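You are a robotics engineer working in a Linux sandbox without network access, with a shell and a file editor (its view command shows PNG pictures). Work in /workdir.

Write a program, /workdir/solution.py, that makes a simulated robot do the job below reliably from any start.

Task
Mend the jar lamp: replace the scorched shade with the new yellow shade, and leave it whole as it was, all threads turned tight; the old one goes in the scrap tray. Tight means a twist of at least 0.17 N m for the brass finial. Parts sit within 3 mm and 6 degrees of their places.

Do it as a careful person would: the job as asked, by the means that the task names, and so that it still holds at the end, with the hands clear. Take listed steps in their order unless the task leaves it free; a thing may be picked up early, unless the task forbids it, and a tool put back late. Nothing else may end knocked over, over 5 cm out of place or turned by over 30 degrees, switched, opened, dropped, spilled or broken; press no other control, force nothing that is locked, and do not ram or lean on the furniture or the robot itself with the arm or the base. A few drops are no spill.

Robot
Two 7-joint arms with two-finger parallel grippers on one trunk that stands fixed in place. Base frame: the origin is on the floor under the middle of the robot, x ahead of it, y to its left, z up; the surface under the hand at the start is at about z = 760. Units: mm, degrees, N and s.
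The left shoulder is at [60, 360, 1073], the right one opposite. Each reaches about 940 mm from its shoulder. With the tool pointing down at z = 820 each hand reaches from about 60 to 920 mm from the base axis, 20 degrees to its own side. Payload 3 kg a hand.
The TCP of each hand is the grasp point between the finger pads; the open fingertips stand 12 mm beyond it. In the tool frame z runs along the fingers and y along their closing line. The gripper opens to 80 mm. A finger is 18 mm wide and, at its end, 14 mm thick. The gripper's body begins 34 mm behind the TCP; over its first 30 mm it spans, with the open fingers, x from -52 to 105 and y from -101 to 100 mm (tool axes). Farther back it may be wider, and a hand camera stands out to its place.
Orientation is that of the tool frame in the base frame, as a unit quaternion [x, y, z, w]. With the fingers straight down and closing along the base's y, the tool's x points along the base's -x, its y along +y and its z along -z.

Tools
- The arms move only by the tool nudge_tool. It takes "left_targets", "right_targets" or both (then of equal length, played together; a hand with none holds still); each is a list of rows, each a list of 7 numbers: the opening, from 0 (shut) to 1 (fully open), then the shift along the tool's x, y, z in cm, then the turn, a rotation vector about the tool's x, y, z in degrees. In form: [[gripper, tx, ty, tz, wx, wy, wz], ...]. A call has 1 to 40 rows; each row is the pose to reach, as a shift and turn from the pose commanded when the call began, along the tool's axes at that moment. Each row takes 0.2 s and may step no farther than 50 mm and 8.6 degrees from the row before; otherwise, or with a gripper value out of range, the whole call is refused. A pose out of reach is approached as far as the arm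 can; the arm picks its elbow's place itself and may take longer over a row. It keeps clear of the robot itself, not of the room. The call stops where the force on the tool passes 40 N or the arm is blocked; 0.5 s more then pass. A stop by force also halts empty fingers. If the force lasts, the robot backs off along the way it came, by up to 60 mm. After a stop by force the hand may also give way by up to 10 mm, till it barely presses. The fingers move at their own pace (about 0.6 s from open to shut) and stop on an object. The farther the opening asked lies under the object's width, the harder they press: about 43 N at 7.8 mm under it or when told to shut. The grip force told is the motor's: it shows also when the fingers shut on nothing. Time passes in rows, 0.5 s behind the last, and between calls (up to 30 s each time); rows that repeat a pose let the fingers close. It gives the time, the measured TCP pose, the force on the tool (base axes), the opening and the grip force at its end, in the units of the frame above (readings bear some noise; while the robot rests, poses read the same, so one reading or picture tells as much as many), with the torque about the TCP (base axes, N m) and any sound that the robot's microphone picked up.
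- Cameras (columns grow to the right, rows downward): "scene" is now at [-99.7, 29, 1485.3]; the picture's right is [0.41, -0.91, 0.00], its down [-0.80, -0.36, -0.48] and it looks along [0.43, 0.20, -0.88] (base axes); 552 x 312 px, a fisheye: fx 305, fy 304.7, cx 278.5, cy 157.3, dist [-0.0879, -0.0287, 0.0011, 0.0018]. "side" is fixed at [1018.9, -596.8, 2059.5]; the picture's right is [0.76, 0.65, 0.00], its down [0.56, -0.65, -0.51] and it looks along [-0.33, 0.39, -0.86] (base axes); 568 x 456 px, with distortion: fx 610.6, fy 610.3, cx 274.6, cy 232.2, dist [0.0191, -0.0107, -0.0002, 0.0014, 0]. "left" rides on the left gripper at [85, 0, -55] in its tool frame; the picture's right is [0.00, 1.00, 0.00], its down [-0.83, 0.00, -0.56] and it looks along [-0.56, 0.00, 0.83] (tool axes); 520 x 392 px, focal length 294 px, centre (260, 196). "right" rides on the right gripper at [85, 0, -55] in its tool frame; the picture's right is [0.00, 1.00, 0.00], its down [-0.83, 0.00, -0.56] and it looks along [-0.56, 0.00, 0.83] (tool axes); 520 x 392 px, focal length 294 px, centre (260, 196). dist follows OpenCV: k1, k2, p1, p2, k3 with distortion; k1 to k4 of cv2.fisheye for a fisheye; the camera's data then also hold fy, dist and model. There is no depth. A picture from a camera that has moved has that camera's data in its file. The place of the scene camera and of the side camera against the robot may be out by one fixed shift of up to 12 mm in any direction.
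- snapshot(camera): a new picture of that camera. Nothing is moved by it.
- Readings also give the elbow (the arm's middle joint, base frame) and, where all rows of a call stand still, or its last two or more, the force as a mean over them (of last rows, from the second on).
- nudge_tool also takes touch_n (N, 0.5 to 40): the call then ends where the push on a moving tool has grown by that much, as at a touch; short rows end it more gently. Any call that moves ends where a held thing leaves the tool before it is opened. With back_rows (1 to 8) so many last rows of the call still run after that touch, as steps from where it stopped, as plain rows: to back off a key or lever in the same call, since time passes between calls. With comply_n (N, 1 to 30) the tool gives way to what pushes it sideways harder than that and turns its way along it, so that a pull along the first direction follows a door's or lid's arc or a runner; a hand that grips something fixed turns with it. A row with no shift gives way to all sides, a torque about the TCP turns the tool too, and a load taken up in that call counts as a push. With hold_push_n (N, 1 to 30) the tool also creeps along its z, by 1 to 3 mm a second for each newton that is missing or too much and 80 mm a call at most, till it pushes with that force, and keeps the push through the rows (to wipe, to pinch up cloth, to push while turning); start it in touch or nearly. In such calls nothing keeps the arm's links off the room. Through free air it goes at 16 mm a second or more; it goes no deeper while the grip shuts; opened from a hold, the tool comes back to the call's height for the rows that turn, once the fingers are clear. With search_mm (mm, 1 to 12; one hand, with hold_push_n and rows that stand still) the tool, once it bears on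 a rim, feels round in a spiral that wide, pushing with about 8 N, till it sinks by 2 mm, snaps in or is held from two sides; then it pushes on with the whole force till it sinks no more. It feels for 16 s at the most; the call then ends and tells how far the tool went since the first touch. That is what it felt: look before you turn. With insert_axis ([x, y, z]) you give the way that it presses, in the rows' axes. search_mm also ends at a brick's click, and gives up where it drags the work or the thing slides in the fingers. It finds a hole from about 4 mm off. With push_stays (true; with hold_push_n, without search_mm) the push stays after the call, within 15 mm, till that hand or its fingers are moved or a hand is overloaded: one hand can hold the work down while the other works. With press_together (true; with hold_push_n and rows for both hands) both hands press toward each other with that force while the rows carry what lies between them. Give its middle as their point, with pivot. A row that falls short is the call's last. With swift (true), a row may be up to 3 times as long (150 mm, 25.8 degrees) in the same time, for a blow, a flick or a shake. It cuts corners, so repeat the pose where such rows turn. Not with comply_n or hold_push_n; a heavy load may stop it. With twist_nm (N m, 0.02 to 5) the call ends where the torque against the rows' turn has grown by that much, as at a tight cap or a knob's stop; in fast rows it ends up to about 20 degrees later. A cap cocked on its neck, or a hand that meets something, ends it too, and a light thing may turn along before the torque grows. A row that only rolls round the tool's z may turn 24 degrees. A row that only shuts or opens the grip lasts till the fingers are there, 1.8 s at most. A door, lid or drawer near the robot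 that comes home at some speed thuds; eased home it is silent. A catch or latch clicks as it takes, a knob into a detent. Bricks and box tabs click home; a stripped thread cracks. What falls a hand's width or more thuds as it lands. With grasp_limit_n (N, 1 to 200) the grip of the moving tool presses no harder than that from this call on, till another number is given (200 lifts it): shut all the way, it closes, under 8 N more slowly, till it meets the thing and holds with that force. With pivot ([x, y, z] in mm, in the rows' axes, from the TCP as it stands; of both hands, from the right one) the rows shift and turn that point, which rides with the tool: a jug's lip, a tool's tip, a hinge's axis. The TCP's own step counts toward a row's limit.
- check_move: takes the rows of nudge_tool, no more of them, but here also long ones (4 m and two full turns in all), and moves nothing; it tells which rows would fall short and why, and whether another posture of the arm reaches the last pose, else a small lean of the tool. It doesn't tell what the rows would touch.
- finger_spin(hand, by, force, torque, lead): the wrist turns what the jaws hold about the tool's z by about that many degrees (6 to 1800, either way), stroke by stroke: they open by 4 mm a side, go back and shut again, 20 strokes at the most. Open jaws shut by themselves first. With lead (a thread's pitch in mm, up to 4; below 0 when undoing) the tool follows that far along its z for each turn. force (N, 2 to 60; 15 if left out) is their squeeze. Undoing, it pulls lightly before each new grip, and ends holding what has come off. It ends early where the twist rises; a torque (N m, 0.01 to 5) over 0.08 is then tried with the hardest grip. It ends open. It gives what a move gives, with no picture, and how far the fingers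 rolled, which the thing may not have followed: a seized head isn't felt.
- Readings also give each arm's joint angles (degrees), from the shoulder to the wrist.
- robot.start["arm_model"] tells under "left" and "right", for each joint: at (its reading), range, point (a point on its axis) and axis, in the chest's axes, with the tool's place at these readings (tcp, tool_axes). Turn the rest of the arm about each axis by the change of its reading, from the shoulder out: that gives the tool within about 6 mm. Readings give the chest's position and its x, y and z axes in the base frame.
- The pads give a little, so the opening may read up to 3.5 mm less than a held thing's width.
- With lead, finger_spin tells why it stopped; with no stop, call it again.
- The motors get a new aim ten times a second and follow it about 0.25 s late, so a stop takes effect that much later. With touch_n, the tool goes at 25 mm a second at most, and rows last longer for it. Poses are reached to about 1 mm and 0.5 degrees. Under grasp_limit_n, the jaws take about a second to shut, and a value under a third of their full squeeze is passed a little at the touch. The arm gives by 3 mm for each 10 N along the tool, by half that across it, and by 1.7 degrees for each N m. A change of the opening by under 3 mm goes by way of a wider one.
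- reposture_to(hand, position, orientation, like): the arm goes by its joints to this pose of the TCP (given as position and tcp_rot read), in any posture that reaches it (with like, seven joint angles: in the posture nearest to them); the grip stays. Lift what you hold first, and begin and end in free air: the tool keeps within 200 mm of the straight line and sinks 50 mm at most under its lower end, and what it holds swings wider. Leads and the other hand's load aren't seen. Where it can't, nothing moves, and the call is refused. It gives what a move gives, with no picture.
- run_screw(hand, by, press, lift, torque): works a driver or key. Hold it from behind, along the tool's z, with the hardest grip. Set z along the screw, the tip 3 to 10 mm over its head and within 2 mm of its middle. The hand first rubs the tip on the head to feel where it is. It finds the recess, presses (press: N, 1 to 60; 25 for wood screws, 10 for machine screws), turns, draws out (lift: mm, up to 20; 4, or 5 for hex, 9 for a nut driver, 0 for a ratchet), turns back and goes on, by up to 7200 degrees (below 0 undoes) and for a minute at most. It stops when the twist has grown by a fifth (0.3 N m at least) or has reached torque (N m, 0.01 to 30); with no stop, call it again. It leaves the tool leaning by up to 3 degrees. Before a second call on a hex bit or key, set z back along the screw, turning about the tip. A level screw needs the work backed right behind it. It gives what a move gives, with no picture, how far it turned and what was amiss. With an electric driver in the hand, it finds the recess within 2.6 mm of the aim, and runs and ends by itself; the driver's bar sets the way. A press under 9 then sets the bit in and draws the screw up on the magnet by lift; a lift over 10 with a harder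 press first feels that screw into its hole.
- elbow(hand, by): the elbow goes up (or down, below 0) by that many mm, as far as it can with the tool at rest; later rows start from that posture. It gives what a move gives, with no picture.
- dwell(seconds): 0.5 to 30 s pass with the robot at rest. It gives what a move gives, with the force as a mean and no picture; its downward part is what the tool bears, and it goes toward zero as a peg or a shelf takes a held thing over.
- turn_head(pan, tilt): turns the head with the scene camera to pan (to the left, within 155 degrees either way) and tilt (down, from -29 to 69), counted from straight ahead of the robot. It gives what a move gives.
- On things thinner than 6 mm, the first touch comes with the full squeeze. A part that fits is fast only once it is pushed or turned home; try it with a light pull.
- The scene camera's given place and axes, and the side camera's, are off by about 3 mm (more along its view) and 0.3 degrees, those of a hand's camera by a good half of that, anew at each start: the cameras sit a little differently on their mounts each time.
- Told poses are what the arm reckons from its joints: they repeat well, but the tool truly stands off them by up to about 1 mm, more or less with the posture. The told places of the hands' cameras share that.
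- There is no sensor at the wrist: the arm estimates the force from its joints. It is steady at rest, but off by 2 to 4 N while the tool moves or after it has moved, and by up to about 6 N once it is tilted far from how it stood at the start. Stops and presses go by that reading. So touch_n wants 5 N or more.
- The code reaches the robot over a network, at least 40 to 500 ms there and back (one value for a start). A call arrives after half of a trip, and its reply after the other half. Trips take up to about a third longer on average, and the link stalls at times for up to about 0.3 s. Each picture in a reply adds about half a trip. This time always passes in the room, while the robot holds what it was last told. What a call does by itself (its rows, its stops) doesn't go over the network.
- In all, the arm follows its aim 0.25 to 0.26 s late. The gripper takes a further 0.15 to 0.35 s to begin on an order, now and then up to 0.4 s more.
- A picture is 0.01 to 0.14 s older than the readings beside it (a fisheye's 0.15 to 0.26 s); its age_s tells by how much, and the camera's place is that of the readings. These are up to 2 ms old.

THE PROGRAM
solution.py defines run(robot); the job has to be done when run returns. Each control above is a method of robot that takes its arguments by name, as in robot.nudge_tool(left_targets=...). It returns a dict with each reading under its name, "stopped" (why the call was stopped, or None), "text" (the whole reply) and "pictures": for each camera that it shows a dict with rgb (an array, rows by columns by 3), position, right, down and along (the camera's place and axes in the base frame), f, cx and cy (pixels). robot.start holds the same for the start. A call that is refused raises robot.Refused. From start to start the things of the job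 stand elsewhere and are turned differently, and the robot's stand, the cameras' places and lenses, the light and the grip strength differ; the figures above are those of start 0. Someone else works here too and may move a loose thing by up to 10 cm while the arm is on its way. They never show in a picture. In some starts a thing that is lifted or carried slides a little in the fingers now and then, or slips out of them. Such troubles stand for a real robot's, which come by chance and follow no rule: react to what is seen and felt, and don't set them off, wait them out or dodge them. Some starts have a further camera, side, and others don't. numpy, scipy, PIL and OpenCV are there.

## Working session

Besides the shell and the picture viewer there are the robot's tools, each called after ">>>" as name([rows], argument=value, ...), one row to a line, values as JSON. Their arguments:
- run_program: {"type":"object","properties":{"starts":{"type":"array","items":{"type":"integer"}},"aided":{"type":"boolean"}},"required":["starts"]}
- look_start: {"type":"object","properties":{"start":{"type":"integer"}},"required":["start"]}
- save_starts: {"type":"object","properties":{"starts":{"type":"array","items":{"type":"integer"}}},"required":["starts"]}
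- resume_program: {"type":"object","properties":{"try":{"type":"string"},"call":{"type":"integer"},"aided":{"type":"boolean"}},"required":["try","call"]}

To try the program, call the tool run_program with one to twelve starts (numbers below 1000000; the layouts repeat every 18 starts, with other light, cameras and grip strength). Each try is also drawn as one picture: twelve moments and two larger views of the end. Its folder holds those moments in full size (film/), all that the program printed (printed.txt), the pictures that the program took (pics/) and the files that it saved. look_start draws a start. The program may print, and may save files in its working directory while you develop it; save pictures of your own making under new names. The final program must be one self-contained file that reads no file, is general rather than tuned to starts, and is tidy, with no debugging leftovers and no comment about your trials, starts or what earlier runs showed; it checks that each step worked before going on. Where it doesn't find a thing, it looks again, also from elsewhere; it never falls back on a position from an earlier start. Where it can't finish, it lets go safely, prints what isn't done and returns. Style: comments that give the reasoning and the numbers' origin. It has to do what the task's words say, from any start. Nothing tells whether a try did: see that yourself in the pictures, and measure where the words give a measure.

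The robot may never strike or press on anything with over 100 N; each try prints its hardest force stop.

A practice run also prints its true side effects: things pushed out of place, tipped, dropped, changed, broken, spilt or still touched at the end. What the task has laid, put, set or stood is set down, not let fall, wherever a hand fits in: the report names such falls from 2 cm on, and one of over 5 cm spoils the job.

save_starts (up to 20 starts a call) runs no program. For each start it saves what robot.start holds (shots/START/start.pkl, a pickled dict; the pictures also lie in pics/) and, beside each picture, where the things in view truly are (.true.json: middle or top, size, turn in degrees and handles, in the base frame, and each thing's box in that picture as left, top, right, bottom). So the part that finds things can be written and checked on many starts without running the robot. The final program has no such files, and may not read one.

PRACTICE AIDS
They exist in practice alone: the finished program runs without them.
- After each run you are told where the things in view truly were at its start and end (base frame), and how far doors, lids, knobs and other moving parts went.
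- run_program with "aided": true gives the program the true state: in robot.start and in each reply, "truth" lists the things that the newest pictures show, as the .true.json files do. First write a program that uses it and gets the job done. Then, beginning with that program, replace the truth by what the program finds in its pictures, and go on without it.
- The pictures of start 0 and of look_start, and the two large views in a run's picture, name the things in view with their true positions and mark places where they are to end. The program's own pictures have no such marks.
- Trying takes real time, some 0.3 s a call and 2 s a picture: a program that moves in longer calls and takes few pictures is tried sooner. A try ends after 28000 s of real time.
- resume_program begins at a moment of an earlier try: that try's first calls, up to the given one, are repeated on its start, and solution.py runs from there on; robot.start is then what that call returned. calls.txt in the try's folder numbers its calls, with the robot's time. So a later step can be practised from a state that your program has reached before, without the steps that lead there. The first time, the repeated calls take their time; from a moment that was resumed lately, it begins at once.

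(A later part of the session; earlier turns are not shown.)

```bash
cd /workdir && sed -n 1,420p src/d_job.py
```

```text
# ---- The job

TRAVEL = ON_LAMP + 80.0             # TCP height at which fingers and a finial clear the lamp
CARRY = ON_LAMP + 105.0             # ... and at which a shade's lower rim does
SPOKE_GRIP = np.array([45.0, 0.0, -7.0])    # in a shade's frame; a finger's width clear of the rim
SPOKE_OPENING, FINIAL_OPENING, LENGTHWISE_OPENING = 24.0, 40.0, 50.0
HARP_PLAY = 28.0                    # a lifted shade may go this far aside and not touch the harp
APPROACH = 36.0                     # the last look at a loose finial is from this far off
STROKE = 270.0                      # of the last joint's 328 degrees
BACK_OFF = 11.0                     # twice what the arm gives under the hardest push used here
TIGHT = 0.17                        # as the task asks
TWIST_MARGIN = 0.08                 # twice the error of a mean of four readings
STIFF = 0.13                        # a single reading over this is seldom a mere error
GAP_ERROR = 1.7                     # seen at a slant, the hub's play on the stud passes for a gap


@dataclass(eq=False)
class Part:
    name: str
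    pose: Pose = None               # where it was last seen
    dropped: bool = False


class Job:
    def __init__(self, robot):
        readings = dict(robot.start)
        self.hands = [Hand(robot, side, readings) for side in ('left', 'right')]
        self.old, self.new = Part('scorched shade'), Part('yellow shade')
        self.finial = Part('finial')
        self.lamp = None            # the pose of a shade that is seated on it
        self.gap = 0.0              # between hub and finial; None while the finial is off
        self.spoke_yaw = None       # how the old shade's spokes stood
        self.tray = None
        self.lost = None            # why the finial is past rescue, once it is
        self.table = TableMap()

    # -- Getting about

    def park(self, hand):
        home = upright([420, 400 * hand.outward, 1200])
        if np.linalg.norm(hand.pose.p - home.p) > 20:
            hand.rise(TRAVEL)
            hand.go(home)

    def travel(self, hand, goal, pace=40.0):
        """Over everything to the goal, with the other hand out of the way."""
        self.park(next(other for other in self.hands if other is not hand))
        level = CARRY if hand.load in (self.old, self.new) else TRAVEL
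        if apart(hand.pose.p, goal.p) > 25:
            hand.rise(level)
            hand.go(Pose(at_height(goal.p, max(goal.p[2], level)), goal.R), pace)
        hand.rise(min(goal.p[2], level))
        hand.go(goal, pace)

    def nearest_hand(self, p):
        return min(self.hands, key=lambda hand: apart(p, hand.shoulder))

    def lookout(self, p, z, yaw):
        """The hand pose at height z from which the place p is well in sight."""
        # The clear part of the picture is about 25 degrees ahead of straight down.
        ahead = max((z + CAMERA_MOUNT[2] - p[2]) * 0.47 + CAMERA_MOUNT[0], 0)
        return upright(at_height(p, z) - about_z(yaw) @ [ahead, 0, 0], yaw)

    def look_down(self, hand, p, z, yaw=None):
        """A view of the place p from height z, or from higher up if something is in the way."""
        if yaw is None:
            yaw = hand.pose.yaw
            if abs(hand.wrist(upright(p, yaw))) > 135:
                yaw = hand.bearing(p)
        while self.clearance(hand.body(self.lookout(p, z, yaw), hand.opening)) < 3:
            z += 10
        self.travel(hand, self.lookout(p, z, yaw))
        return hand.look()

    def overviews(self, rounds=3):
        """Views of the whole table, from other sides each round."""
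        for x, y, yaw in ((450, 210, 0), (520, 330, -30), (420, 200, 30))[:rounds]:
            for hand in self.hands:
                self.travel(hand, upright([x, y * hand.outward, 1270], yaw * hand.outward))
                view = hand.look()
                self.table.add(view)
                yield view

    def standing_things(self, but=None):
        """(place, radius, top) of upright cylinders that hold the lamp and the shades."""
        things = [(self.lamp.p, radius, TABLE + top) for radius, top in LAMP_STEPS]
        for shade in (self.old, self.new):
            if shade is not but:
                lean = np.sin(np.radians(shade.pose.tilt))
                things.append((shade.pose.place(-SHADE_HEIGHT / 2 * UP),
                               SHADE_RADIUS + lean * SHADE_HEIGHT / 2,
                               shade.pose.p[2] + lean * SHADE_RADIUS))
        return things

    def clearance(self, points, but=None):
        """How far the points keep from the things that are known; below 0 also at the table.
        The things count as solid down to the table, so the way straight up is as clear."""
        gaps = [np.maximum(apart(points, p) - radius, points[:, 2] - top)
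                for p, radius, top in self.standing_things(but)]
        in_tray = self.tray.inverse().place(points)
        gaps.append(np.maximum(abs(abs(in_tray[:, :2]).max(1) - TRAY_HALF) - TRAY_WALL,
                               in_tray[:, 2]))
        return np.min(gaps) if points[:, 2].min() > TABLE + 2 else -1.0

    def free_spot(self, part, hands, near, avoid=()):
        """A bare place on the table for the part, which those hands reach."""
        cells, (bare, from_edge) = self.table.cells.reshape(-1, 3), self.table.room()
        from_tray = abs(self.tray.inverse().place(cells)[:, :2]).max(1) - TRAY_HALF
        # Shades stand, or are yet to stand, on the lamp and in the tray.
        shades = [shade.pose.p for shade in (self.old, self.new) if shade is not part]
        from_tall = np.min([apart(cells, p) for p in (*shades, self.lamp.p, self.tray.p)], 0)
        from_tall -= SHADE_RADIUS
        room = np.min([from_edge, from_tray, *(apart(cells, p) - 30 for p in avoid)], 0)
        if part is self.finial:     # the gripper comes down beside it, lower than a shade is tall
            room, needed = np.minimum(room, from_tall - 50), 25
        else:
            room = np.min([room, from_tall, apart(cells, self.finial.pose.p) - 80], 0)
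            needed = SHADE_RADIUS + 5
        in_reach = np.all([apart(cells, hand.shoulder) < 750 for hand in hands], 0)
        room = np.minimum(room, bare) * (room > needed) * in_reach
        if not room.any():
            raise Setback(f'there is no room on the table for the {part.name}')
        # A round thing belongs well away from the edge, over which it could roll.
        merit = (np.minimum(room, needed + 60) + np.minimum(from_edge, 180) / 2
                 - apart(cells, near) / 20)
        # Better not to carry it over the tray or a shade, out of which it couldn't be fetched.
        way = np.linspace(near, cells, 8)
        for p, radius in ((self.tray.p, TRAY_HALF + 30), (self.new.pose.p, SHADE_RADIUS + 20)):
            merit -= 20 * (apart(way, p).min(0) < radius)
        # Streaks in the wood pass for things, so the barest place will do if none is quite bare.
        return cells[np.where(room < min(needed, room.max()), -np.inf, merit).argmax()]

    # -- Finding things

    def survey(self):
        """Finds the shade on the lamp, the yellowest shade on the table, and the tray."""
        on_lamp, on_table, trays = [], [], []
        for count, view in enumerate(self.overviews(), 1):
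            on_lamp += find_shades(view, ON_LAMP, partial(shade_outline, on_lamp=True, gap=0))
            on_table += [(evidence + wall_yellowness(view, pose), pose)
                         for evidence, pose in sure(find_shades(view, ON_TABLE, shade_outline))]
            trays += find_tray(view)
            if count % 2 == 0 and sure(on_lamp) and sure(on_table) and sure(trays):
                self.lamp = self.old.pose = sure(on_lamp)[0][1]
                self.new.pose, self.tray = sure(on_table)[0][1], sure(trays)[0][1]
                self.finial.pose, self.spoke_yaw = self.lamp.shifted(HUB_TOP * UP), self.lamp.yaw
                return
        raise Setback('the lamp, the yellow shade and the tray were not all in sight')

    def is_seated(self, shade):
        return (apart(shade.pose.p, self.lamp.p) < 3 and abs(shade.pose.p[2] - ON_LAMP) < 3
                and shade.pose.tilt < 4)

    def shape_at(self, z):
        if z > ON_LAMP - 10:
            return partial(shade_outline, on_lamp=True, gap=self.gap)
        return shade_outline

    def spot_shade(self, view, shade):
        """Looks for the shade in the view: first where it was, then wherever it can stand."""
        def searches():
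            unmoved = [settle_shade(view, shade.pose, self.shape_at(shade.pose.p[2]))]
            yield unmoved + (find_fallen_shades(view) if shade.dropped else [])
            for z in sorted((ON_LAMP, ON_TABLE), key=lambda z: abs(z - shade.pose.p[2])):
                yield find_shades(view, z, self.shape_at(z))

        other = self.new if shade is self.old else self.old
        for found in searches():
            for _, pose in sure(found):
                if apart(pose.p, other.pose.p) > 110:       # two shades can't stand closer
                    # The spokes are alike; the frame's x stays on the one that it was on.
                    pose @= upright(0 * UP, 120 * round((shade.pose.yaw - pose.yaw) / 120))
                    shade.pose = upright(pose.p, pose.yaw) if pose.tilt < 2 else pose
                    return True
        return False

    def search_shade(self, hand, shade):
        views = chain((self.look_down(hand, shade.pose.p, z) for z in (1120,)), self.overviews())
        if not any(self.spot_shade(view, shade) for view in views):
            raise Setback(f'the {shade.name} is nowhere in sight')

    def calibrate(self, hand, shade):
        """Three looks all round a shade that stands at a known height."""
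        true_z = min((ON_LAMP, ON_TABLE, IN_TRAY), key=lambda z: abs(z - shade.pose.p[2]))
        if true_z != ON_LAMP:
            true_z = IN_TRAY if self.is_in_tray(shade.pose.p, 0) else ON_TABLE
        place, first = hand.pose.p, 120 * np.sign(hand.wrist(hand.pose) or 1)
        poses, sightings = [], []
        for wrist in (first, 0, -first):
            hand.go(hand.above(place, wrist))
            view = hand.look()
            evidence, pose = settle_shade(view, upright(shade.pose.p, shade.pose.yaw),
                                          self.shape_at(true_z), LEVEL)
            if evidence < SURE:
                raise Setback(f'the {shade.name} is no longer where it was')
            poses.append(hand.pose)
            sightings.append(pose.p)
        shade.pose = upright(hand.correct_mount(poses, sightings, true_z), pose.yaw)

    def inspect(self, hand, shade):
        """Fixes the shade's pose from close above it."""
        for _ in range(4):
            expected = shade.pose
            view = self.look_down(hand, expected.p, max(expected.p[2], ON_TABLE) + 60)
            if not self.spot_shade(view, shade):
                self.search_shade(hand, shade)
            elif np.linalg.norm(shade.pose.p - expected.p) < 25:
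                if not hand.calibrated and shade.pose.tilt < 2:
                    self.calibrate(hand, shade)
                    view = hand.look()
                if shade.pose.tilt < 2 and abs(shade.pose.p[2] - ON_LAMP) < 3:
                    self.lamp = upright(shade.pose.p, shade.pose.yaw)
                    self.see_stud(view)
                return
        raise Setback(f'the {shade.name} could not be seen from close by')

    def is_in_tray(self, p, radius):
        return abs(self.tray.inverse().place(p)[:2]).max() < TRAY_HALF - TRAY_WALL - radius

    def inspect_tray(self):
        hand = self.nearest_hand(self.tray.p)
        views = chain((self.look_down(hand, self.tray.p, z) for z in (1080,)), self.overviews())
        for view in views:
            found = sure(find_tray(view))
            if found:
                self.tray = found[0][1]
                return
        raise Setback('the tray is nowhere in sight')

    def inspect_bare_lamp(self, hand):
        for z in (SADDLE + 90, SADDLE + 170):
            view = self.look_down(hand, self.lamp.p, z)
            guess = upright(at_height(self.lamp.p, SADDLE))
            found = sure([settle_saddle(view, guess, 10)]) or sure(find_saddle(view))
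            if found:
                self.lamp = upright(at_height(found[0][1].p, ON_LAMP), self.lamp.yaw)
                return
        raise Setback("the lamp's bare stud is not in sight")

    def finials_in(self, view, floor=TABLE):
        """Poses of what looks like the loose finial in the view, the likeliest first. Its flanks
        mirror the table, so less evidence will do in plain sight where the table used to be bare."""
        tops = np.array([self.lamp.p, self.old.pose.p, self.new.pose.p])
        hubs = view.project(tops + HUB_TOP * UP)        # they are brass too, and of its size
        found = []
        for evidence, pose in find_finial(view, floor):
            middle = pose.place(FINIAL_MIDDLE * UP)
            plain = (self.table.is_bare(middle + square_grid(10, 5))
                     and self.clearance(np.linspace(middle, view.eye, 50)) > 0)
            if apart(hubs, view.project(middle)).min() > 15:
                found.append((evidence + 0.1 * plain, pose))
        return [pose for _, pose in sure(found)]

    def look_for_finial(self, place):
        """A close look at that place, from a side where nothing tall hides it."""
        hand, place = self.nearest_hand(place), at_height(place, TABLE + 15)
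        height = SADDLE + STUD_HEIGHT + 20

        def merit(yaw):
            pose = self.lookout(place, height, yaw)
            sight = np.linspace(place, pose.place(CAMERA_MOUNT), 12)[2:]
            return (min(self.clearance(sight), 30) + min(hand.to_spare(pose), 0) / 5
                    - abs(hand.wrist(pose) - hand.wrist(hand.pose)) / 50)

        yaw = max((hand.above(place, wrist).yaw for wrist in range(-135, 136, 15)), key=merit)
        return self.finials_in(self.look_down(hand, place, height, yaw),
                               TABLE + TRAY_FLOOR * self.is_in_tray(place, 0))

    def inspect_finial(self):
        """Looks where it was, then wherever something like it shows, and last around the jar."""
        places = chain([self.finial.pose.p],
                       (pose.p for view in self.overviews() for pose in self.finials_in(view)),
                       self.lamp.p + circle(70, 0, 4)[0])
        tried = []
        for place in places:
            while all(apart(place, other) > 25 for other in tried):
                tried.append(place)
                found = self.look_for_finial(place)
                if found and apart(found[0].p, place) < 40:
                    self.finial.pose = found[0]
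                    return
                place = found[0].p if found else place
        raise Hidden('the finial is nowhere in sight')

    # -- Shades

    def shade_grips(self, shade, hand):
        """(merit, grip in the shade's frame) for every way that this hand can take a spoke.
        A shade that has fallen down over the harp is got at only with the hand leaning outward."""
        for spoke, lean, outside in product((0, 120, 240), {0, 25 * shade.dropped}, (0, 180)):
            grip = Pose(about_z(spoke) @ SPOKE_GRIP,
                        about_z(spoke) @ turn([0, lean, 0]) @ about_z(outside))
            pose = shade.pose @ grip
            lifted = Pose(at_height(pose.p, CARRY), about_z(shade.pose.yaw) @ grip.R)
            clearance = self.clearance(hand.body(pose, SPOKE_OPENING), but=shade)
            if (clearance > 3 and hand.reaches(pose.shifted(20 * UP))
                    and hand.reaches(lifted, HARP_PLAY)):
                # With the camera over the hub, rather than outside the rim, the hub is in sight.
                yield (min(clearance, 30) + min(hand.to_spare(pose), 40) / 2 - outside / 3
                       - 4 * lean - max(abs(hand.wrist(pose)) - 130, 0)), grip

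    def shade_goal(self, hand, grip, top, yaw=None):
        """The best (merit, pose) for a shade with its top there, spokes at yaw if that is given."""
        ways = []
        for angle in range(0, 360, 15):
            goal = upright(top, angle + (yaw or 0))
            pose = goal @ grip
            lifted = Pose(at_height(pose.p, CARRY), pose.R)
            if hand.reaches(pose.shifted(22 * UP)) and hand.reaches(lifted, HARP_PLAY):
                ways.append((min(hand.to_spare(lifted), 20) - abs(hand.wrist(pose)) / 20
                             + 25 * (yaw is not None and angle % 120 == 0), goal))
        return best_first(ways)[0] if ways else None

    def plan_carry(self, shade, top, yaw=None, hands=None):
        """The best (hand, grip, goal) to bring the shade's top there; None if there is none."""
        plans = []
        for hand in hands or self.hands:
            for merit, grip in self.shade_grips(shade, hand):
                way = self.shade_goal(hand, grip, top, yaw)
                if way:
                    plans.append((merit + way[0], hand, shade.pose @ grip, grip, way[1]))
        plan = self.best_in_reach(plans)
        return plan and (plan[0], *plan[2:])

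    def see_held_shade(self, hand):
        """Measures how the shade hangs in the fingers, in which it may swing along the spoke or
        around it. Gives the view; None if the shade can't be made out in it."""
        view, shade = hand.look(), hand.load
        shade.pose = hand.pose @ hand.held
        for axis in ([0, 1, 0], [1, 0, 0]):
            swings = (Pose(0 * UP, turn(angle * np.array(axis))) for angle in range(-24, 25, 8))
            found = [settle_shade(view, hand.pose @ swing @ hand.held, shade_outline)
                     for swing in swings]
            evidence, pose = best_first(found)[0]
            if evidence > LIKELY:
                shade.pose, hand.held = pose, hand.pose.inverse() @ pose
                return view
        return None

    def pick_shade(self, hand, shade, grip):
        """By a spoke, as the wall would dent. One that stands free may have been moved while the
        arm was on its way, so it gets a last look."""
        hand.set_fingers(SPOKE_OPENING)
        self.travel(hand, shade.pose @ grip @ upright(45 * UP))
        expected, standing = shade.pose, shade.pose.tilt < 2
        if standing and not (self.spot_shade(hand.look(), shade)
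                             and apart(shade.pose.p, expected.p) < 6):
            raise Setback(f'the {shade.name} has been moved')
        hand.go(shade.pose @ grip @ upright(24 * UP))
        if hand.feel_toward(shade.pose @ grip) > 4:
            raise Setback(f'the fingers met something over the {shade.name}')
        hand.set_fingers(0)
        if not 1.2 < hand.width < 8:
            raise Setback(f'the fingers missed the spoke of the {shade.name}')
        hand.take(shade, shade.pose)
        if standing:
            self.table.vacate(shade.pose.p, SHADE_RADIUS * (shade.pose.p[2] < ON_TABLE + 3))
            hand.rise(hand.pose.p[2] + 20, pace=5)      # straight up, until the hub is off the stud
        else:       # along its axis until it is over what it leans on, and then upright
            raised = shade.pose @ upright(50 * UP)
            for pose in (raised, upright(raised.p, raised.yaw)):
                hand.go(pose @ hand.held.inverse(), pace=5)
        hand.rise(CARRY, pace=15)
        self.see_held_shade(hand)

    def release(self, hand, opening):
        hand.load = None
        hand.set_fingers(opening)
        hand.go(hand.pose @ upright(45 * UP), pace=15)

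    def lower_shade(self, hand, goal, anyhow=False):
        """The last few mm, by feel; lets go only of a shade that then stands at the goal."""
        shade = hand.load
        hand.feel_toward(goal.shifted(-1 * UP) @ hand.held.inverse(), pace=3)
        self.see_held_shade(hand)
        if not anyhow and (abs(shade.pose.p[2] - goal.p[2]) > 3 or shade.pose.tilt > 5):
            raise Setback(f'the {shade.name} did not come down onto its place')
        self.release(hand, SPOKE_OPENING)

    def stand_shade(self, hand, goal, anyhow=False):
        self.travel(hand, goal.shifted(55 * UP) @ hand.held.inverse(), pace=25)
        self.see_held_shade(hand)
        self.lower_shade(hand, goal, anyhow)

    def seat_shade(self, hand, goal):
        """Hub over stud. From 60 mm up, the camera sees the saddle past the hub's edge."""
        self.travel(hand, Pose(at_height(goal.p, CARRY + 5), goal.R) @ hand.held.inverse(), pace=25)
        if not self.see_held_shade(hand):
            raise Setback('it is not plain how the shade hangs in the fingers')
        if hand.feel_toward(goal.shifted(62 * UP) @ hand.held.inverse()) > 8:
            raise Setback('the shade met something on its way over the harp')
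        view = self.see_held_shade(hand)
        found = view and settle_saddle(view, upright(at_height(goal.p, SADDLE)), 8)
        if not found or found[0] < LIKELY:
            raise Setback('the stud is not in sight through the shade')
        self.lamp = upright(at_height(found[1].p, ON_LAMP), self.lamp.yaw)
        goal = Pose(self.lamp.p, goal.R)
        hand.go_exactly(goal.shifted((STUD_HEIGHT + 5) * UP) @ hand.held.inverse())
        self.lower_shade(hand, goal)

    def fetch_shade(self, shade, top, yaw=None):
        """Takes the shade up in a way that lets its top be brought there; gives (hand, goal).
        Where no hand reaches both places, one hands it to the other by way of the table."""
        for _ in range(2):
            plan = self.plan_carry(shade, top, yaw)
            hand = plan[0] if plan else self.nearest_hand(shade.pose.p)
            self.inspect(hand, shade)
            direct = self.plan_carry(shade, top, yaw, [hand])
            if not direct and plan:
                continue
            plan = direct or self.plan_carry(
                shade, at_height(self.free_spot(shade, self.hands, top), ON_TABLE), hands=[hand])
            if not plan:
                break
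            self.pick_shade(hand, shade, plan[1])
            if direct:
                return hand, plan[2]
            self.stand_shade(hand, plan[2])
```

```bash
cd /workdir && sed -n 420,900p src/d_job.py
```

```text
            self.stand_shade(hand, plan[2])
        raise Setback(f'the {shade.name} is out of reach')

    def set_aside(self, shade):
        spot = self.free_spot(shade, [self.nearest_hand(shade.pose.p)], shade.pose.p)
        self.stand_shade(*self.fetch_shade(shade, at_height(spot, ON_TABLE)))

    def scrap_old_shade(self):
        """Stands it in the middle of the tray."""
        self.inspect_tray()
        if self.is_in_tray(self.old.pose.p, 0):
            self.inspect(self.nearest_hand(self.tray.p), self.old)
        if self.old.dropped or not self.is_scrapped():      # it is to be set down, not let fall
            self.stand_shade(*self.fetch_shade(self.old, at_height(self.tray.p, IN_TRAY)))
            self.inspect(self.nearest_hand(self.tray.p), self.old)
            if not self.is_scrapped():
                raise Setback('the scorched shade does not stand in the tray')

    def is_scrapped(self):
        pose = self.old.pose
        return (self.is_in_tray(pose.p, SHADE_RADIUS - 6) and abs(pose.p[2] - IN_TRAY) < 3
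                and pose.tilt < 4)

    def fit_new_shade(self):
        """Seats it on the saddle, with its spokes as the old ones stood if the arm can do so."""
        if not self.is_seated(self.new):
            if self.finial.dropped:
                self.rescue_finial()
            plan = self.plan_carry(self.new, self.lamp.p, self.spoke_yaw)
            self.inspect_bare_lamp(plan[0] if plan else self.nearest_hand(self.lamp.p))
            hand, goal = self.fetch_shade(self.new, self.lamp.p, self.spoke_yaw)
            self.seat_shade(hand, goal)
            self.inspect(hand, self.new)
            if not self.is_seated(self.new):
                raise Setback('the yellow shade is not seated on the lamp')

    # -- The finial

    def see_stud(self, view):
        """Notes whether the finial is on the lamp in the view, and how far over the hub."""
        pose, self.gap = find_finial_on_stud(view, self.lamp), None
        if pose:
            self.finial.pose, self.gap = pose, max(pose.p[2] - self.lamp.p[2] - HUB_TOP, 0)

    def watch_lamp(self, hand):
        """A look from where the hand is: the lamp's place and turn, and the finial on it."""
        shade = self.new if self.is_seated(self.new) else self.old
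        view = hand.look()
        guess = best_spoke_yaw(view, self.lamp)     # a shade spins freely once the finial is loose
        evidence, pose = settle_shade(view, guess, self.shape_at(ON_LAMP), LEVEL)
        if evidence > LIKELY:
            self.lamp = shade.pose = pose
            self.see_stud(view)
        if evidence < LIKELY or self.gap is None:
            raise Setback('the lamp is not as it was a moment ago')

    def head_grip(self, hand, wrist):
        height = self.lamp.p[2] + HUB_TOP + self.gap + HEAD_GRIP
        return hand.above(at_height(self.finial.pose.p, height), wrist)

    def grip_head(self, hand, wrist, tare=False):
        """Shuts the fingers on the finial on the lamp, well centred lest they drag the lamp."""
        hand.set_fingers(FINIAL_OPENING)
        if np.linalg.norm(hand.pose.p - self.head_grip(hand, wrist).p) < 6:
            # After a push the arm's aim lies deeper than the hand, and the next move goes there.
            hand.roll(wrist - hand.wrist(hand.pose), after_lift=BACK_OFF)
        else:
            self.travel(hand, self.head_grip(hand, wrist).shifted(30 * UP))
        self.watch_lamp(hand)
        if tare:
            hand.tare()
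        goal = self.head_grip(hand, wrist)
        if not hand.reaches(goal, short=4):
            raise GiveUp('the finial is out of reach')
        if hand.pose.p[2] > goal.p[2] + 20 and hand.feel_toward(goal.shifted(5 * UP)) > 4:
            raise Setback('the fingers met something beside the finial')
        hand.go_exactly(goal)
        hand.set_fingers(0)
        if abs(hand.width - HEAD_WIDTH) > 3:
            raise Setback("the fingers are not on the finial's head")

    def loosen(self, hand, angle):
        """The first degrees of a stroke, while the finial may still be tight."""
        yaw = self.lamp.yaw
        for step in (0, 0, 0, *[angle / 4] * 4):
            hand.bear_down(step)
        hand.ease_off()
        self.watch_lamp(hand)
        if abs(wrap(self.lamp.yaw - yaw, 120)) > angle / 2:
            hand.roll(-wrap(self.lamp.yaw - yaw, 120), pace=4)
            raise Setback('the lamp turned along with the finial')

    def unscrew(self, hand):
        """Stroke by stroke, with a pull once the thread may have ended; ends holding it."""
        for count in range(20):
            self.grip_head(hand, -STROKE / 2, tare=count == 0)
            # One that has fallen onto the stud is not threaded, and may bind when it is turned.
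            if self.finial.dropped and self.comes_off(hand):
                return
            gap, slowly = self.gap, 28 * (count == 0)
            if slowly:
                self.loosen(hand, slowly)
            hand.roll(STROKE - slowly)
            if gap > THREAD_PITCH * THREAD_TURNS - 0.5 and self.comes_off(hand):
                return
        raise Setback('the finial does not come off')

    def comes_off(self, hand):
        """A light pull: on the last of the thread it meets the lamp's weight, about 12 N."""
        hand.rest()
        before = hand.read('force')[2]
        if hand.feel_toward(hand.pose.shifted(14 * UP), pace=2) > 4:
            return False
        hand.rest()
        if hand.read('force')[2] < before - 8:
            hand.go(hand.pose.shifted(-14 * UP), pace=2)
            return False
        self.gap = None
        hand.take(self.finial, hand.pose @ upright(-HEAD_GRIP * UP))
        return True

    def low_merit(self, hand, pose, opening):
        """The merit of a pose down at the table; None if the hand doesn't fit or reach there."""
        if not hand.reaches(pose):
            return None
        body = np.vstack([hand.body(pose @ upright(back * UP), opening) for back in (0, APPROACH)])
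        clearance = self.clearance(body)
        if clearance < 3:
            return None
        return (min(clearance, 30) + min(hand.to_spare(pose), 30) / 3
                + 30 * self.table.is_bare(body[body[:, 2] < TABLE + 40])
                - abs(hand.wrist(pose) - hand.wrist(hand.pose)) / 50)

    def best_in_reach(self, choices):
        """Of (merit, hand, pose, ...) the best that the arm can do, without the merit."""
        for _, hand, pose, *rest in best_first(choices)[:40]:
            if pose.tilt < 5 or hand.can_go(pose):
                return hand, pose, *rest
        return None

    def see_held_finial(self, hand):
        """Measures how the finial sits in the fingers, and gives the view."""
        view = hand.look()
        self.finial.pose = find_finial_in_hand(view, hand.pose, hand.pose @ hand.held)
        hand.held = hand.pose.inverse() @ self.finial.pose
        return view

    def finial_rests(self, hand, spot):
        """(merit, hand, pose) for the ways to leave the held finial on that spot."""
        for wrist, pitch in product(range(-135, 136, 15), range(-36, 61, 2)):
            attitude = hand.above(spot, wrist).R @ turn([0, pitch, 0]) @ hand.held.R
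            rest = finial_at_rest(spot, attitude)
            if rest.tilt < 15:      # it tips over from 22 degrees on; from less it rocks upright
                worth = 200 - 8 * rest.tilt
            elif abs(rest.tilt - 90) < 6:       # or else lying so that the next grip can right it
                next_grip = upright(spot, heading(-attitude[:, 2]))
                worth = -abs(hand.wrist(next_grip)) / 2 - abs(pitch) / 4
            else:
                continue
            pose = rest @ hand.held.inverse()
            merit = self.low_merit(hand, pose, hand.width + 16)
            if merit is not None:
                yield worth + merit, hand, pose

    def put_finial_down(self, hand):
        """On a bare spot in reach of the lamp's hand; standing, if the way it is held allows."""
        unfit = []
        for _ in range(5):
            spot = self.free_spot(self.finial, [hand, self.nearest_hand(self.lamp.p)],
                                  hand.pose.p, unfit)
            unfit.append(spot)
            self.travel(hand, hand.above(at_height(spot, ON_LAMP + 30), 0), pace=25)
            view = self.see_held_finial(hand)
            rest = self.best_in_reach(self.finial_rests(hand, spot))
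            if rest and view.mean(view.wood | view.dark, spot + square_grid(24, 4)) > 0.8:
                hand.go(rest[1].shifted(170 * UP))
                hand.go(rest[1].shifted(20 * UP), pace=25)
                hand.feel_toward(rest[1].shifted(-8 * UP), pace=3)
                self.finial.pose = hand.pose @ hand.held
                self.release(hand, hand.width + 16)
                return
        raise Setback('no spot was found for the finial')

    def take_finial_off(self):
        hand = self.nearest_hand(self.lamp.p)
        self.inspect(hand, self.old)
        if self.gap is not None:
            self.unscrew(hand)
            self.put_finial_down(hand)

    def finial_grips(self, hand):
        """(merit, hand, pose, opening) for the ways to take the loose finial."""
        finial = self.finial.pose
        lying = finial.tilt > 45
        # The camera lets the hand lean 34 degrees its way and the block 56 the other way. Taken
        # at the one end and left at the other, a lying finial is stood upright, and one that rests
        # on its dome is laid on its side.
        for angle, pitch in product(range(0, 360, 15), (-34, -24, -12, 0, 15, 30, 45)):
            skew = abs(wrap(angle, 180)) * lying
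            if lying:
                worth = (100 + 4 * (-pitch - 24) if angle == 0 and pitch < -20
                         else -abs(pitch) / 2 - 2 * abs(wrap(skew, 90)))
            else:
                worth = 200 - 2 * abs(pitch)
            opening = FINIAL_OPENING if skew < 20 else LENGTHWISE_OPENING
            middle = Pose(finial.place((HEAD_GRIP if skew < 20 else 18) * UP),
                          about_z(heading(-finial.R[:, 2]) + angle) @ turn([0, pitch, 0]))
            # The pads are 18 mm wide, so they may be 6 mm off its middle. On a lying finial they
            # stay 5.5 mm short of it, so that the fingertips clear the table.
            for aside in (0, -6, 6):
                pose = middle @ upright([aside, 0, 5.5 * lying])
                merit = self.low_merit(hand, pose, opening)
                if merit is not None:
                    worth += 60 * (hand is self.nearest_hand(self.lamp.p)) - 3 * abs(aside)
                    yield worth + merit, hand, pose, opening
                    break

    def pick_finial(self):
        """Takes the loose finial up, and gives the hand that holds it."""
        self.inspect_finial()
        way = self.best_in_reach(chain(*map(self.finial_grips, self.hands)))
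        if way is None:
            raise Hidden('the finial lies where the fingers cannot get at it')
        (hand, grip, opening), expected = way, self.finial.pose
        hand.set_fingers(opening)
        self.travel(hand, grip @ upright(APPROACH * UP))
        evidence, pose = settle_finial(hand.look(), expected, 7.5)
        if evidence < LIKELY:
            raise Setback('the finial has been moved')
        grip = grip.shifted(pose.place(HEAD_GRIP * UP) - expected.place(HEAD_GRIP * UP))
        hand.go_exactly(grip @ upright(30 * UP))
        if hand.feel_toward(grip) > 4:
            raise Setback('the fingers met something beside the finial')
        hand.set_fingers(0)
        if hand.width < 12:
            raise Setback('the fingers missed the finial')
        # The pads swing it round, to lie along them or, if they stay far apart, between them.
        axis, across = pose.R[:, 2], pose.R[:, 2] @ grip.R[:, 1] * grip.R[:, 1]
        swing = Rotation.align_vectors([across if hand.width > 30 else axis - across], [axis])[0]
        hand.take(self.finial, Pose(grip.p, swing.as_matrix()) @ pose.shifted(-grip.p))
        hand.go(hand.pose @ upright(APPROACH * UP), pace=10)
        return hand

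    def fetch_finial(self, hand):
        """Gets the finial into that hand, in line with the fingers."""
        for _ in range(5):
            taker = self.pick_finial()
            if taker is hand and hand.held.tilt < 10:
                return
            self.put_finial_down(taker)
        raise Setback('the finial does not stay standing')

    def rescue_finial(self):
        """Brings a fallen finial to a free spot. While it can't be seen or got at, the shades
        near it are stood elsewhere, the nearest first."""
        shades = sorted((self.old, self.new), key=lambda s: apart(s.pose.p, self.finial.pose.p))
        while not self.lost:
            try:
                return self.put_finial_down(self.pick_finial())
            except Hidden as trouble:
                # The gripper is 200 mm wide, so a shade is in its way from far off.
                if shades and apart(shades[0].pose.p, self.finial.pose.p) < 200 + SHADE_RADIUS:
                    self.set_aside(shades.pop(0))
                else:
                    self.lost = trouble

    def set_finial_on_stud(self, hand):
        """The finial finds the stud from 1 mm off, but the hub shows the stud's place only to
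        within its own play of 2 mm. So the places around the hub's middle are tried as well.
        It is let go of only when it is both felt and seen to have sunk to the thread."""
        def over_hub(gap, aside=0.0):
            yaw = hand.above(self.lamp.p, STROKE / 2).yaw + hand.held.yaw
            return upright(self.lamp.p + (HUB_TOP + gap) * UP + aside, yaw) @ hand.held.inverse()

        self.travel(hand, over_hub(45), pace=25)
        evidence, lamp = settle_shade(self.see_held_finial(hand), self.lamp,
                                      self.shape_at(ON_LAMP), LEVEL)
        if hand.held.tilt > 10:
            raise Setback('the finial is askew in the fingers')
        if evidence < SURE:
            raise Setback('the lamp is not where it was')
        self.lamp = self.new.pose = lamp
        for aside in (0 * UP, *circle(1.5, 0, 3)[0], *-circle(1.5, 0, 3)[0]):
            hand.go_exactly(over_hub(STUD_HEIGHT + 3, aside))
            sunk = hand.feel_toward(over_hub(2, aside), pace=2) < STUD_HEIGHT - 5
            self.see_stud(hand.look())
            if sunk and self.gap is not None and self.gap < THREAD_PITCH * THREAD_TURNS + 3:
                hand.load = None
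                return
            self.gap = None
            hand.rise(hand.pose.p[2] + 4)
        raise Setback('the finial missed the stud')

    def bring_finial(self, hand):
        """From the table onto the stud."""
        try:
            self.fetch_finial(hand)
        except Hidden:
            self.rescue_finial()
            raise
        self.set_finial_on_stud(hand)

    def screw_down(self, hand):
        """Whole strokes, for as long as they cannot bring the finial down onto the hub."""
        for _ in range(12):
            self.grip_head(hand, STROKE / 2)
            if self.gap < THREAD_PITCH * STROKE / 360 + GAP_ERROR:
                return
            hand.roll(-STROKE, hold_push_n=8, twist_nm=0.25)
        self.finial.dropped = True          # so it is taken off and set on afresh
        raise Setback('the finial does not come down')

    def tighten(self, hand):
        """One stroke in small steps, until the twist is twice what is asked. With a weak grip the
        pads slide before that, which shows as the push makes them slide down as well; or else
        the lamp turns along. Gives the twist reached; None if the finial ran free to the end."""
        for _ in range(3):
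            hand.bear_down()
        top, yaw, turned, twists = hand.pose.p[2], self.lamp.yaw, 0, [0.0]
        reached = None
        while reached is None and turned < STROKE:
            before, step = hand.pose.p, 5 if twists[-1] > STIFF else 9
            hand.bear_down(-step)
            turned += step
            twists.append(hand.strain[3])
            if twists[-1] > STIFF or apart(hand.pose.p, before) > 1:
                self.watch_lamp(hand)
            slid = top - hand.pose.p[2] - THREAD_PITCH * turned / 360
            if (np.mean(twists[-4:]) > 2 * TIGHT or slid > 2.5
                    or abs(wrap(self.lamp.yaw - yaw, 120)) > 8):
                reached = np.mean(twists[1:][-4:])
        hand.ease_off()
        return reached

    def fasten_finial(self):
        """Sets it on and screws it down. A twist that isn't plainly enough gets a fresh grip."""
        hand = self.nearest_hand(self.lamp.p)
        if not self.is_scrapped():          # a rescue of the finial may have undone either step
            self.scrap_old_shade()
        self.fit_new_shade()
        if self.lost:
            raise GiveUp(self.lost)
        self.inspect(hand, self.new)
        if self.gap is None:
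            self.bring_finial(hand)
        elif self.finial.dropped:
            self.unscrew(hand)
            self.set_finial_on_stud(hand)
        self.screw_down(hand)
        twists = []
        for count in range(8):
            self.grip_head(hand, STROKE / 2, tare=count == 0 or bool(twists))
            reached = self.tighten(hand)
            if reached is not None:
                twists.append(reached)
            if len(twists) == 3 or max(twists, default=0) > TIGHT + TWIST_MARGIN:
                break
        self.release(hand, FINIAL_OPENING)
        if max(twists, default=0) < TIGHT:
            raise GiveUp('the finial does not get tight')
        print(f'The finial stood a twist of {max(twists):.2f} N m.')

    # -- The whole

    def check(self):
        self.inspect(self.nearest_hand(self.lamp.p), self.new)
        if not self.is_seated(self.new) or self.gap is None or self.gap > GAP_ERROR + 1:
            raise GiveUp('the lamp is not whole')

    def put_down(self):
        """Leaves both hands empty and open, above everything."""
        for hand in self.hands:
            if hand.load is self.finial:
                self.put_finial_down(hand)
            elif hand.load:
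                hand.rise(CARRY)
                spot = at_height(self.free_spot(hand.load, [hand], hand.pose.p), ON_TABLE)
                way = self.shade_goal(hand, hand.held.inverse(), spot)
                goal = way[1] if way else upright(spot, hand.load.pose.yaw)
                self.stand_shade(hand, goal, anyhow=True)   # on bare table it may as well be askew
            else:
                if hand.opening == 0:
                    hand.set_fingers(hand.width + 22)
                hand.rise(TRAVEL, pace=15)

    def persist(self, step, attempts=8):
        """Begins the step again after each setback, with whatever was held put down first."""
        for attempt in range(attempts):
            try:
                if attempt:
                    self.put_down()
                return step()
            except Setback as trouble:
                print(f'Setback: {trouble}.')
                last = trouble
        raise GiveUp(last)


def run(robot):
    job = Job(robot)
    steps = [('find the lamp, the yellow shade and the tray', job.survey),
             ('take the finial off', job.take_finial_off),
             ('put the scorched shade in the tray', job.scrap_old_shade),
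             ('seat the yellow shade on the lamp', job.fit_new_shade),
             ('screw the finial on tight', job.fasten_finial),
             ('check the lamp', job.check)]
    try:
        while steps:
            job.persist(steps[0][1])
            print(f'Done: {steps.pop(0)[0]}.')
    except GiveUp as reason:
        print(f'Stopped, as {reason}. Not done: {"; ".join(name for name, _ in steps)}.')
    try:
        job.persist(job.put_down, attempts=3)
        for hand in job.hands:
            job.park(hand)
    except (GiveUp, Setback) as reason:
        print(f'The hands could not be cleared, as {reason}.')
```

```bash
cd /workdir && cat src/c_arm.py; cat src/z_debug.py
```

```text
# ---- The arms. A hand's frame is the tool's, turned so that z points back from the fingertips
# and x the way its camera looks: with the fingers straight down, its pose is simply upright.

FLIP = np.diag([-1.0, 1.0, -1.0])
CAMERA_MOUNT = np.array([-85.0, 0.0, 55.0])
FULL_OPENING = 80.0
# From the arm model: the wrist's centre lies 207 mm over the TCP and 88 mm nearer the shoulder,
# and gets 719 mm from it at full stretch. The last joint turns 164 degrees either way.
WRIST_UP, WRIST_BACK, STRETCH, WRIST_RANGE = 207.0, 88.0, 717.0, 155.0
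TOUCH = 6.0                         # N; the force reading wanders by up to 4 N on the move


def finger_pieces(width):
    """Both fingers as convex pieces: the pad's end, and the wider part behind it."""
    pieces = []
    for side in (-1, 1):
        def section(half, inner, outer, z):
            return box((-half, half), side * (width / 2 + np.array([inner, outer])), [z])
        pieces += [np.vstack([section(10, 0, 15, -9), section(10, 0, 15, 10)]),
                   np.vstack([section(10, 4, 15, 8), section(12, 14, 30, 36)])]
    return pieces


# Points on the gripper, measured from pictures: its flat body, the block and the camera on either
# side of that, the flange, and the flange's lobe.
GRIPPER_POINTS = np.vstack([
    box((-21, 21), np.linspace(-101, 101, 15), [34]),
    box((-32, 32), np.linspace(-101, 101, 15), (70, 103)),
    box([52], (-18, 0, 18), (42, 82)),
    box([-88], (-22, 0, 22), [46]), box([-105], (-22, 0, 22), (60, 82)),
    lathe([(48, 107), (55, 160), (60, 220)]),
    box([88], (-25, 0, 25), (107, 135)) @ about_z(45).T])
WRIST_POINTS = lathe([(0, -65), (46, -46), (65, 0)])


class Hand:
    def __init__(self, robot, side, readings):
        self.robot, self.side, self.readings = robot, side, readings
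        self.outward = 1 if side == 'left' else -1
        self.shoulder = np.array([60.0, 360.0 * self.outward, 1073.0])
        self.opening = FULL_OPENING
        self.mount, self.calibrated = CAMERA_MOUNT, False
        self.load = self.held = None        # the part that it carries, and its pose in the hand
        self.idle = np.zeros(4)             # what force and twist read with no load

    def read(self, name):
        return self.readings[f'{self.side}_{name}']

    @property
    def pose(self):
        return Pose(np.array(self.read('position'), float),
                    Rotation.from_quat(self.read('tcp_rot')).as_matrix() @ FLIP)

    @property
    def width(self):
        return self.read('gripper_width')

    @property
    def strain(self):
        """The force on the hand and, last, the twist about the vertical."""
        return np.array([*self.read('force'), self.read('torque')[2]]) - self.idle

    def take(self, part, pose):
        """Notes that the fingers have shut on the part, which has that pose."""
        self.load, self.held, part.dropped = part, self.pose.inverse() @ pose, False

    # -- Reach

    def bearing(self, p):
        return heading(p - self.shoulder)

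    def wrist(self, pose):
        """The last joint's angle from the middle of its range, at that pose."""
        return wrap(pose.yaw - self.bearing(pose.p) + 45 * self.outward)

    def above(self, p, wrist):
        """The upright pose at p with the last joint at that angle."""
        return upright(p, wrist + self.bearing(p) - 45 * self.outward)

    def wrist_centre(self, pose):
        shoulder = pose.inverse().place(self.shoulder)
        return pose.place(WRIST_UP * UP + WRIST_BACK * unit(at_height(shoulder, 0)))

    def body(self, pose, opening):
        """Points all over the hand and its wrist, at that pose."""
        tips = box((-9, 9), np.array([0, 14, -opening, -opening - 14]) + opening / 2, [-12])
        return np.vstack([pose.place(np.vstack([GRIPPER_POINTS, tips, *finger_pieces(opening)])),
                          self.wrist_centre(pose) + WRIST_POINTS])

    def to_spare(self, pose):
        """How much farther out the hand could be, in that attitude and at that height."""
        arm = self.wrist_centre(pose) - self.shoulder
        return np.sqrt(max(STRETCH ** 2 - arm[2] ** 2, 0)) - np.hypot(*arm[:2])

    def reaches(self, pose, short=0.0):
        return self.to_spare(pose) >= -short and abs(self.wrist(pose)) <= WRIST_RANGE

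    def nearest(self, pose):
        """The pose, drawn toward the shoulder as far as the reach demands."""
        outward = unit(at_height(pose.p - self.shoulder, 0))
        return pose.shifted(min(self.to_spare(pose), 0) * outward)

    # -- Moves. Each gives the reason why the robot stopped it, or None.

    def call(self, control, **arguments):
        """Every call that takes time goes through here, so a lost load is noticed at once."""
        try:
            self.readings.update(control(**arguments))
        except self.robot.Refused as refusal:
            raise Setback(f'a call was refused: {refusal}') from None
        # A spoke keeps the fingers 3 mm apart; on nothing they shut all the way.
        stopped = self.readings['stopped']
        if self.load and (self.width < 1.2 or 'left the tool' in (stopped or '')):
            part, self.load = self.load, None
            part.pose, part.dropped = self.pose @ self.held, True
            raise Setback(f'the {part.name} has left the fingers')
        return stopped

    def rows(self, steps):
        """steps: (shift, turn vector) pairs in the hand's frame, from where it is now."""
        rows = [np.r_[self.opening / FULL_OPENING, FLIP @ shift / 10, FLIP @ angle].tolist()
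                for shift, angle in steps]
        return {f'{self.side}_targets': rows}

    def nudge(self, steps, **options):
        return self.call(self.robot.nudge_tool, **self.rows(steps), **options)

    def path(self, goal, pace):
        """Poses on a straight line, pace mm apart; the wrist turns the way its range allows."""
        start = self.pose
        sweep = (self.wrist(goal) + self.bearing(goal.p)
                 - self.wrist(start) - self.bearing(start.p))
        lean = turn_vector(start.R.T @ about_z(-sweep) @ goal.R)
        count = 1 + int(max(np.linalg.norm(goal.p - start.p) / pace,
                            (abs(sweep) + np.linalg.norm(lean)) / 7.5))
        return [Pose(start.p + share * (goal.p - start.p),
                     about_z(share * sweep) @ start.R @ turn(share * lean))
                for share in np.arange(1, count + 1) / count]

    def steps_to(self, poses):
        steps = [self.pose.inverse() @ pose for pose in poses]
        return [(step.p, turn_vector(step.R)) for step in steps]

    def can_go(self, goal):
        """Asks the robot: a hand that leans far meets limits that reaches() doesn't know."""
        rows = self.rows(self.steps_to(self.path(goal, 40.0)[::-3][::-1]))
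        return 'fall short' not in self.robot.check_move(**rows)['text']

    def move(self, goal, pace=40.0, **options):
        path = self.path(goal, pace)
        for first in range(0, len(path), 22):       # 22 rows stay under half a turn
            stopped = self.nudge(self.steps_to(path[first:first + 22]), **options)
            if stopped:
                return stopped
        return None

    def roll(self, angle, pace=23.0, after_lift=0.0, **options):
        """About its own z, pace degrees a row; counter-clockwise seen from above."""
        angles = np.linspace(0, angle, 1 + int(np.ceil(abs(angle) / pace)))[0 if after_lift else 1:]
        return self.nudge([(after_lift * UP, part * UP) for part in angles], **options)

    def stay(self, rows=1, **options):
        return self.nudge([(0 * UP, 0 * UP)] * rows, **options)

    def rest(self, seconds=0.5):
        self.call(self.robot.dwell, seconds=seconds)

    def set_fingers(self, opening):
        if abs(opening - self.opening) > 1 or self.width < opening - 2:
            self.opening = opening
            self.stay()

    def tare(self):
        """The readings are off by a part that goes with the posture (up to 0.25 N m) and one that
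        is new after every move (about 0.07 N m). The mean over some moves finds the first."""
        samples = []
        for _ in range(10):
            self.roll(-1)
            samples.append(self.strain)
        self.idle = self.idle + np.mean(samples, 0)

    def bear_down(self, angle=0.0):
        """Rolls by a small angle while it pushes what it grips onto the table, to keep that from
        turning along. Half of the grip force is as much as the pads carry besides a twist.
        A force from the side would rock a tall thing onto its edge, where it turns easily;
        so the hand gives way to that, by a little less than the arm's 0.15 mm a newton."""
        aside = self.pose.R.T @ at_height(0.1 * self.strain, 0)
        self.nudge([(aside, share * angle * UP) for share in (1 / 3, 2 / 3, 1)], push_stays=True,
                   hold_push_n=float(np.clip(self.read('grip_force') / 2, 8, 18)))

    def ease_off(self):
        """Ends a push, which would else drive the hand down as the fingers open."""
        self.stay(3, hold_push_n=2)

    # -- Moves that must go through

    def go(self, goal, pace=40.0):
        """Through free air."""
        stopped = self.move(self.nearest(goal), pace)
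        if stopped:
            raise Setback(f'the {self.side} hand was stopped: {stopped}')

    def go_exactly(self, goal, pace=15.0):
        """A move lands up to 1 mm off, differently each time; a poor landing is tried again."""
        for _ in range(3):
            self.go(goal, pace)
            if np.linalg.norm(self.nearest(goal).p - self.pose.p) < 0.8:
                break

    def rise(self, z, pace=25.0):
        if self.pose.p[2] < z - 2:
            self.go(Pose(at_height(self.pose.p, z), self.pose.R), pace)

    def feel_toward(self, goal, pace=5.0):
        """Slowly toward the goal, until something is touched; gives the distance that is left.
        A stop is believed only if a second go gets no farther, as the reading has stray jumps."""
        goal, left = self.nearest(goal), np.inf
        for _ in range(5):
            stopped = self.move(goal, pace, touch_n=TOUCH)
            before, left = left, np.linalg.norm(goal.p - self.pose.p)
            if not stopped or left < 4 or before - left < 4:
                break
        return left

    # -- Its camera

    def look(self):
        self.rest()         # the arm goes on settling for a moment after a move
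        pose = self.pose
        picture = self.robot.snapshot(camera=self.side)['pictures'][self.side]
        return View(picture, pose.place(self.mount),
                    [pose.place(piece) for piece in finger_pieces(self.width)])

    def correct_mount(self, hand_poses, sightings, true_z):
        """The camera sits some mm off its stated place. That error turns with the hand while
        a thing stays put, so sightings of one point from several sides tell the two apart."""
        design = np.vstack([np.c_[np.eye(2), -pose.R[:2, :2]] for pose in hand_poses])
        seen = np.array(sightings)
        solution = np.linalg.lstsq(design, seen[:, :2].ravel(), rcond=None)[0]
        if np.abs(design @ solution - seen[:, :2].ravel()).max() > 1.0:
            raise Setback('the shade did not stay put while the camera was checked on it')
        self.mount = self.mount + [*solution[2:], true_z - seen[:, 2].mean()]
        self.calibrated = True
        return at_height(solution, true_z)


# ======== development hook (not part of the final program)
import pickle as _pk, traceback as _tb, sys as _sys, time as _time
_LOG = open('log.txt', 'w'); _T = {}; _ST = {'n': 0, 't': 0}
def _log(*a):
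    _LOG.write(f"[{_ST['t']:6.1f}] " + ' '.join(str(x) for x in a) + '\n'); _LOG.flush()
def _r(v, n=1): return '(' + ','.join(f'{x:.{n}f}' for x in v) + ')'
def _ps(p): return f'{_r(p.p)} yaw {p.yaw:.1f} tilt {p.tilt:.1f}'
def _truth(rep):
    t = rep.get('truth')
    if t:
        _ST['seen'] = [th['name'] for th in (t['things'] if isinstance(t, dict) else t)]
        for th in (t['things'] if isinstance(t, dict) else t):
            if 'centre' in th and 'peg' not in th['name']:
                key = (th['centre'], th.get('yaw'), th.get('tilt'))
                if _T.get(th['name'], {}).get('key') != key:
                    _log('      TRUTH', th['name'], key)
                _T[th['name']] = dict(th, key=key)
class _Robot:
    def __init__(s, r): s._r = r; s.start = r.start; s.Refused = r.Refused; s.calls = 0
    def __getattr__(s, name):
        f = getattr(s._r, name)
        def g(**kw):
            rep = f(**kw); s.calls += 1
            _ST['t'] = rep.get('time', _ST['t'])
            if name == 'nudge_tool':
                h = 'left' if 'left_targets' in kw else 'right'; _ST['h'] = h
                rows = kw[h + '_targets']; P = Pose(np.array(rep[h + '_position']), Rotation.from_quat(rep[h + '_tcp_rot']).as_matrix() @ FLIP)
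                extra = [l for l in rep['text'].split('\n') if l and not l.startswith(('left', 'right', 'chest', 'head', 'time'))]
                _log(f'#{s.calls}', h[0], len(rows), 'rows', _r(rows[-1]), {k: (round(v, 2) if isinstance(v, float) else v) for k, v in kw.items() if 'targets' not in k} or '', '->', _ps(P), 'F', _r(rep[h + '_force']), 'Tz', rep[h + '_torque'][2], 'w', rep[h + '_gripper_width'], rep[h + '_grip_force'], 'j7', rep[h + '_joint angles'][6], extra or '')
            elif name == 'dwell' and kw['seconds'] > 0.6:
                h = _ST['h']; _log(f'#{s.calls} dwell F', _r(rep[h + '_force']), 'T', _r(rep[h + '_torque'], 2))
            elif name == 'snapshot':
                _log(f'#{s.calls} snapshot', kw['camera'], 'view', _ST['n'])
            _truth(rep)
            return rep
        return g
_look = Hand.look
def _dlook(self):
    v = _look(self)
    _pk.dump({'eye': v.eye, 'hand': tuple(self.pose), 'width': self.width, 'side': self.side, 'truth': dict(_T), 'seen': _ST.get('seen'), 'tag': _ST.get('tag'), 'hands': {k: v for k, v in self.readings.items() if k.endswith(('position', 'tcp_rot', 'width'))}, 'pic': _ST['pic']}, open(f"view_{_ST['n']:03d}.pkl", 'wb'))
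    _ST['n'] += 1
    return v
Hand.look = _dlook
_vinit = View.__init__
def _dinit(self, picture, eye, in_the_way): _ST['pic'] = picture; _vinit(self, picture, eye, in_the_way)
View.__init__ = _dinit
def _wrap_fn(name):
    f = globals()[name]
    def g(*a, **k):
        _ST['d'] = _ST.get('d', 0) + 1; t0 = _time.process_time()
        try: out = f(*a, **k)
        finally: _ST['d'] -= 1
        if _ST['d'] == 0:
            if isinstance(out, list): txt = ' | '.join(f'{e:.2f} {_ps(p)}' for e, p in sorted(out, key=lambda q: -q[0])[:3])
            elif isinstance(out, Pose): txt = _ps(out)
            elif isinstance(out, tuple): txt = f'{out[0]:.2f} {_ps(out[1])}'
            else: txt = out
            _log('   ', name, txt, f'({_time.process_time() - t0:.1f}s)')
        return out
    globals()[name] = g
for _n in [n for n in list(globals()) if n.startswith(('find_', 'settle_')) or n in ('finial_gap', 'rim_yellowness')]: _wrap_fn(_n)
def _wrap_m(cls, name):
    f = getattr(cls, name)
    def g(self, *a, **k):
        _log('>>', name, *[getattr(x, 'side', getattr(x, 'name', '')) for x in a])
        try: out = f(self, *a, **k)
        except (Setback, GiveUp) as e:
            _log('!!', name, type(e).__name__, e); raise
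        if name == 'correct_mount': _log('    mount', _r(self.mount - CAMERA_MOUNT, 2))
        if name == 'tare': _log('    idle', _r(self.idle, 2))
        if name == 'tighten': _log('    reached', out)
        if name == 'free_spot': _log('    spot', _r(out))
        if name in ('see_held_shade', 'see_held_finial'): _log('    held', _ps(a[0].held))
        return out
    setattr(cls, name, g)
_wrap_m(Hand, 'correct_mount'); _wrap_m(Hand, 'tare')
for _n, _f in list(vars(Job).items()):
    if callable(_f) and not _n.startswith(('_', 'is_')) and _n not in ('park', 'travel', 'nearest_hand', 'overviews', 'standing_things', 'clearance', 'shape_at', 'shade_grips', 'shade_goal', 'head_grip', 'see_stud', 'lamp_push', 'twist', 'persist', 'look_down', 'plan_carry', 'finial_grips', 'finial_rests', 'best_in_reach', 'lookout', 'low_merit', 'finials_in'):
        _wrap_m(Job, _n)
_run = run
def run(robot):
    r = _Robot(robot); _truth(robot.start)
    try: _run(r)
    except Exception: _log(_tb.format_exc()); raise
    finally: print('calls', r.calls, 'views', _ST['n'], 't', _ST['t'])
```

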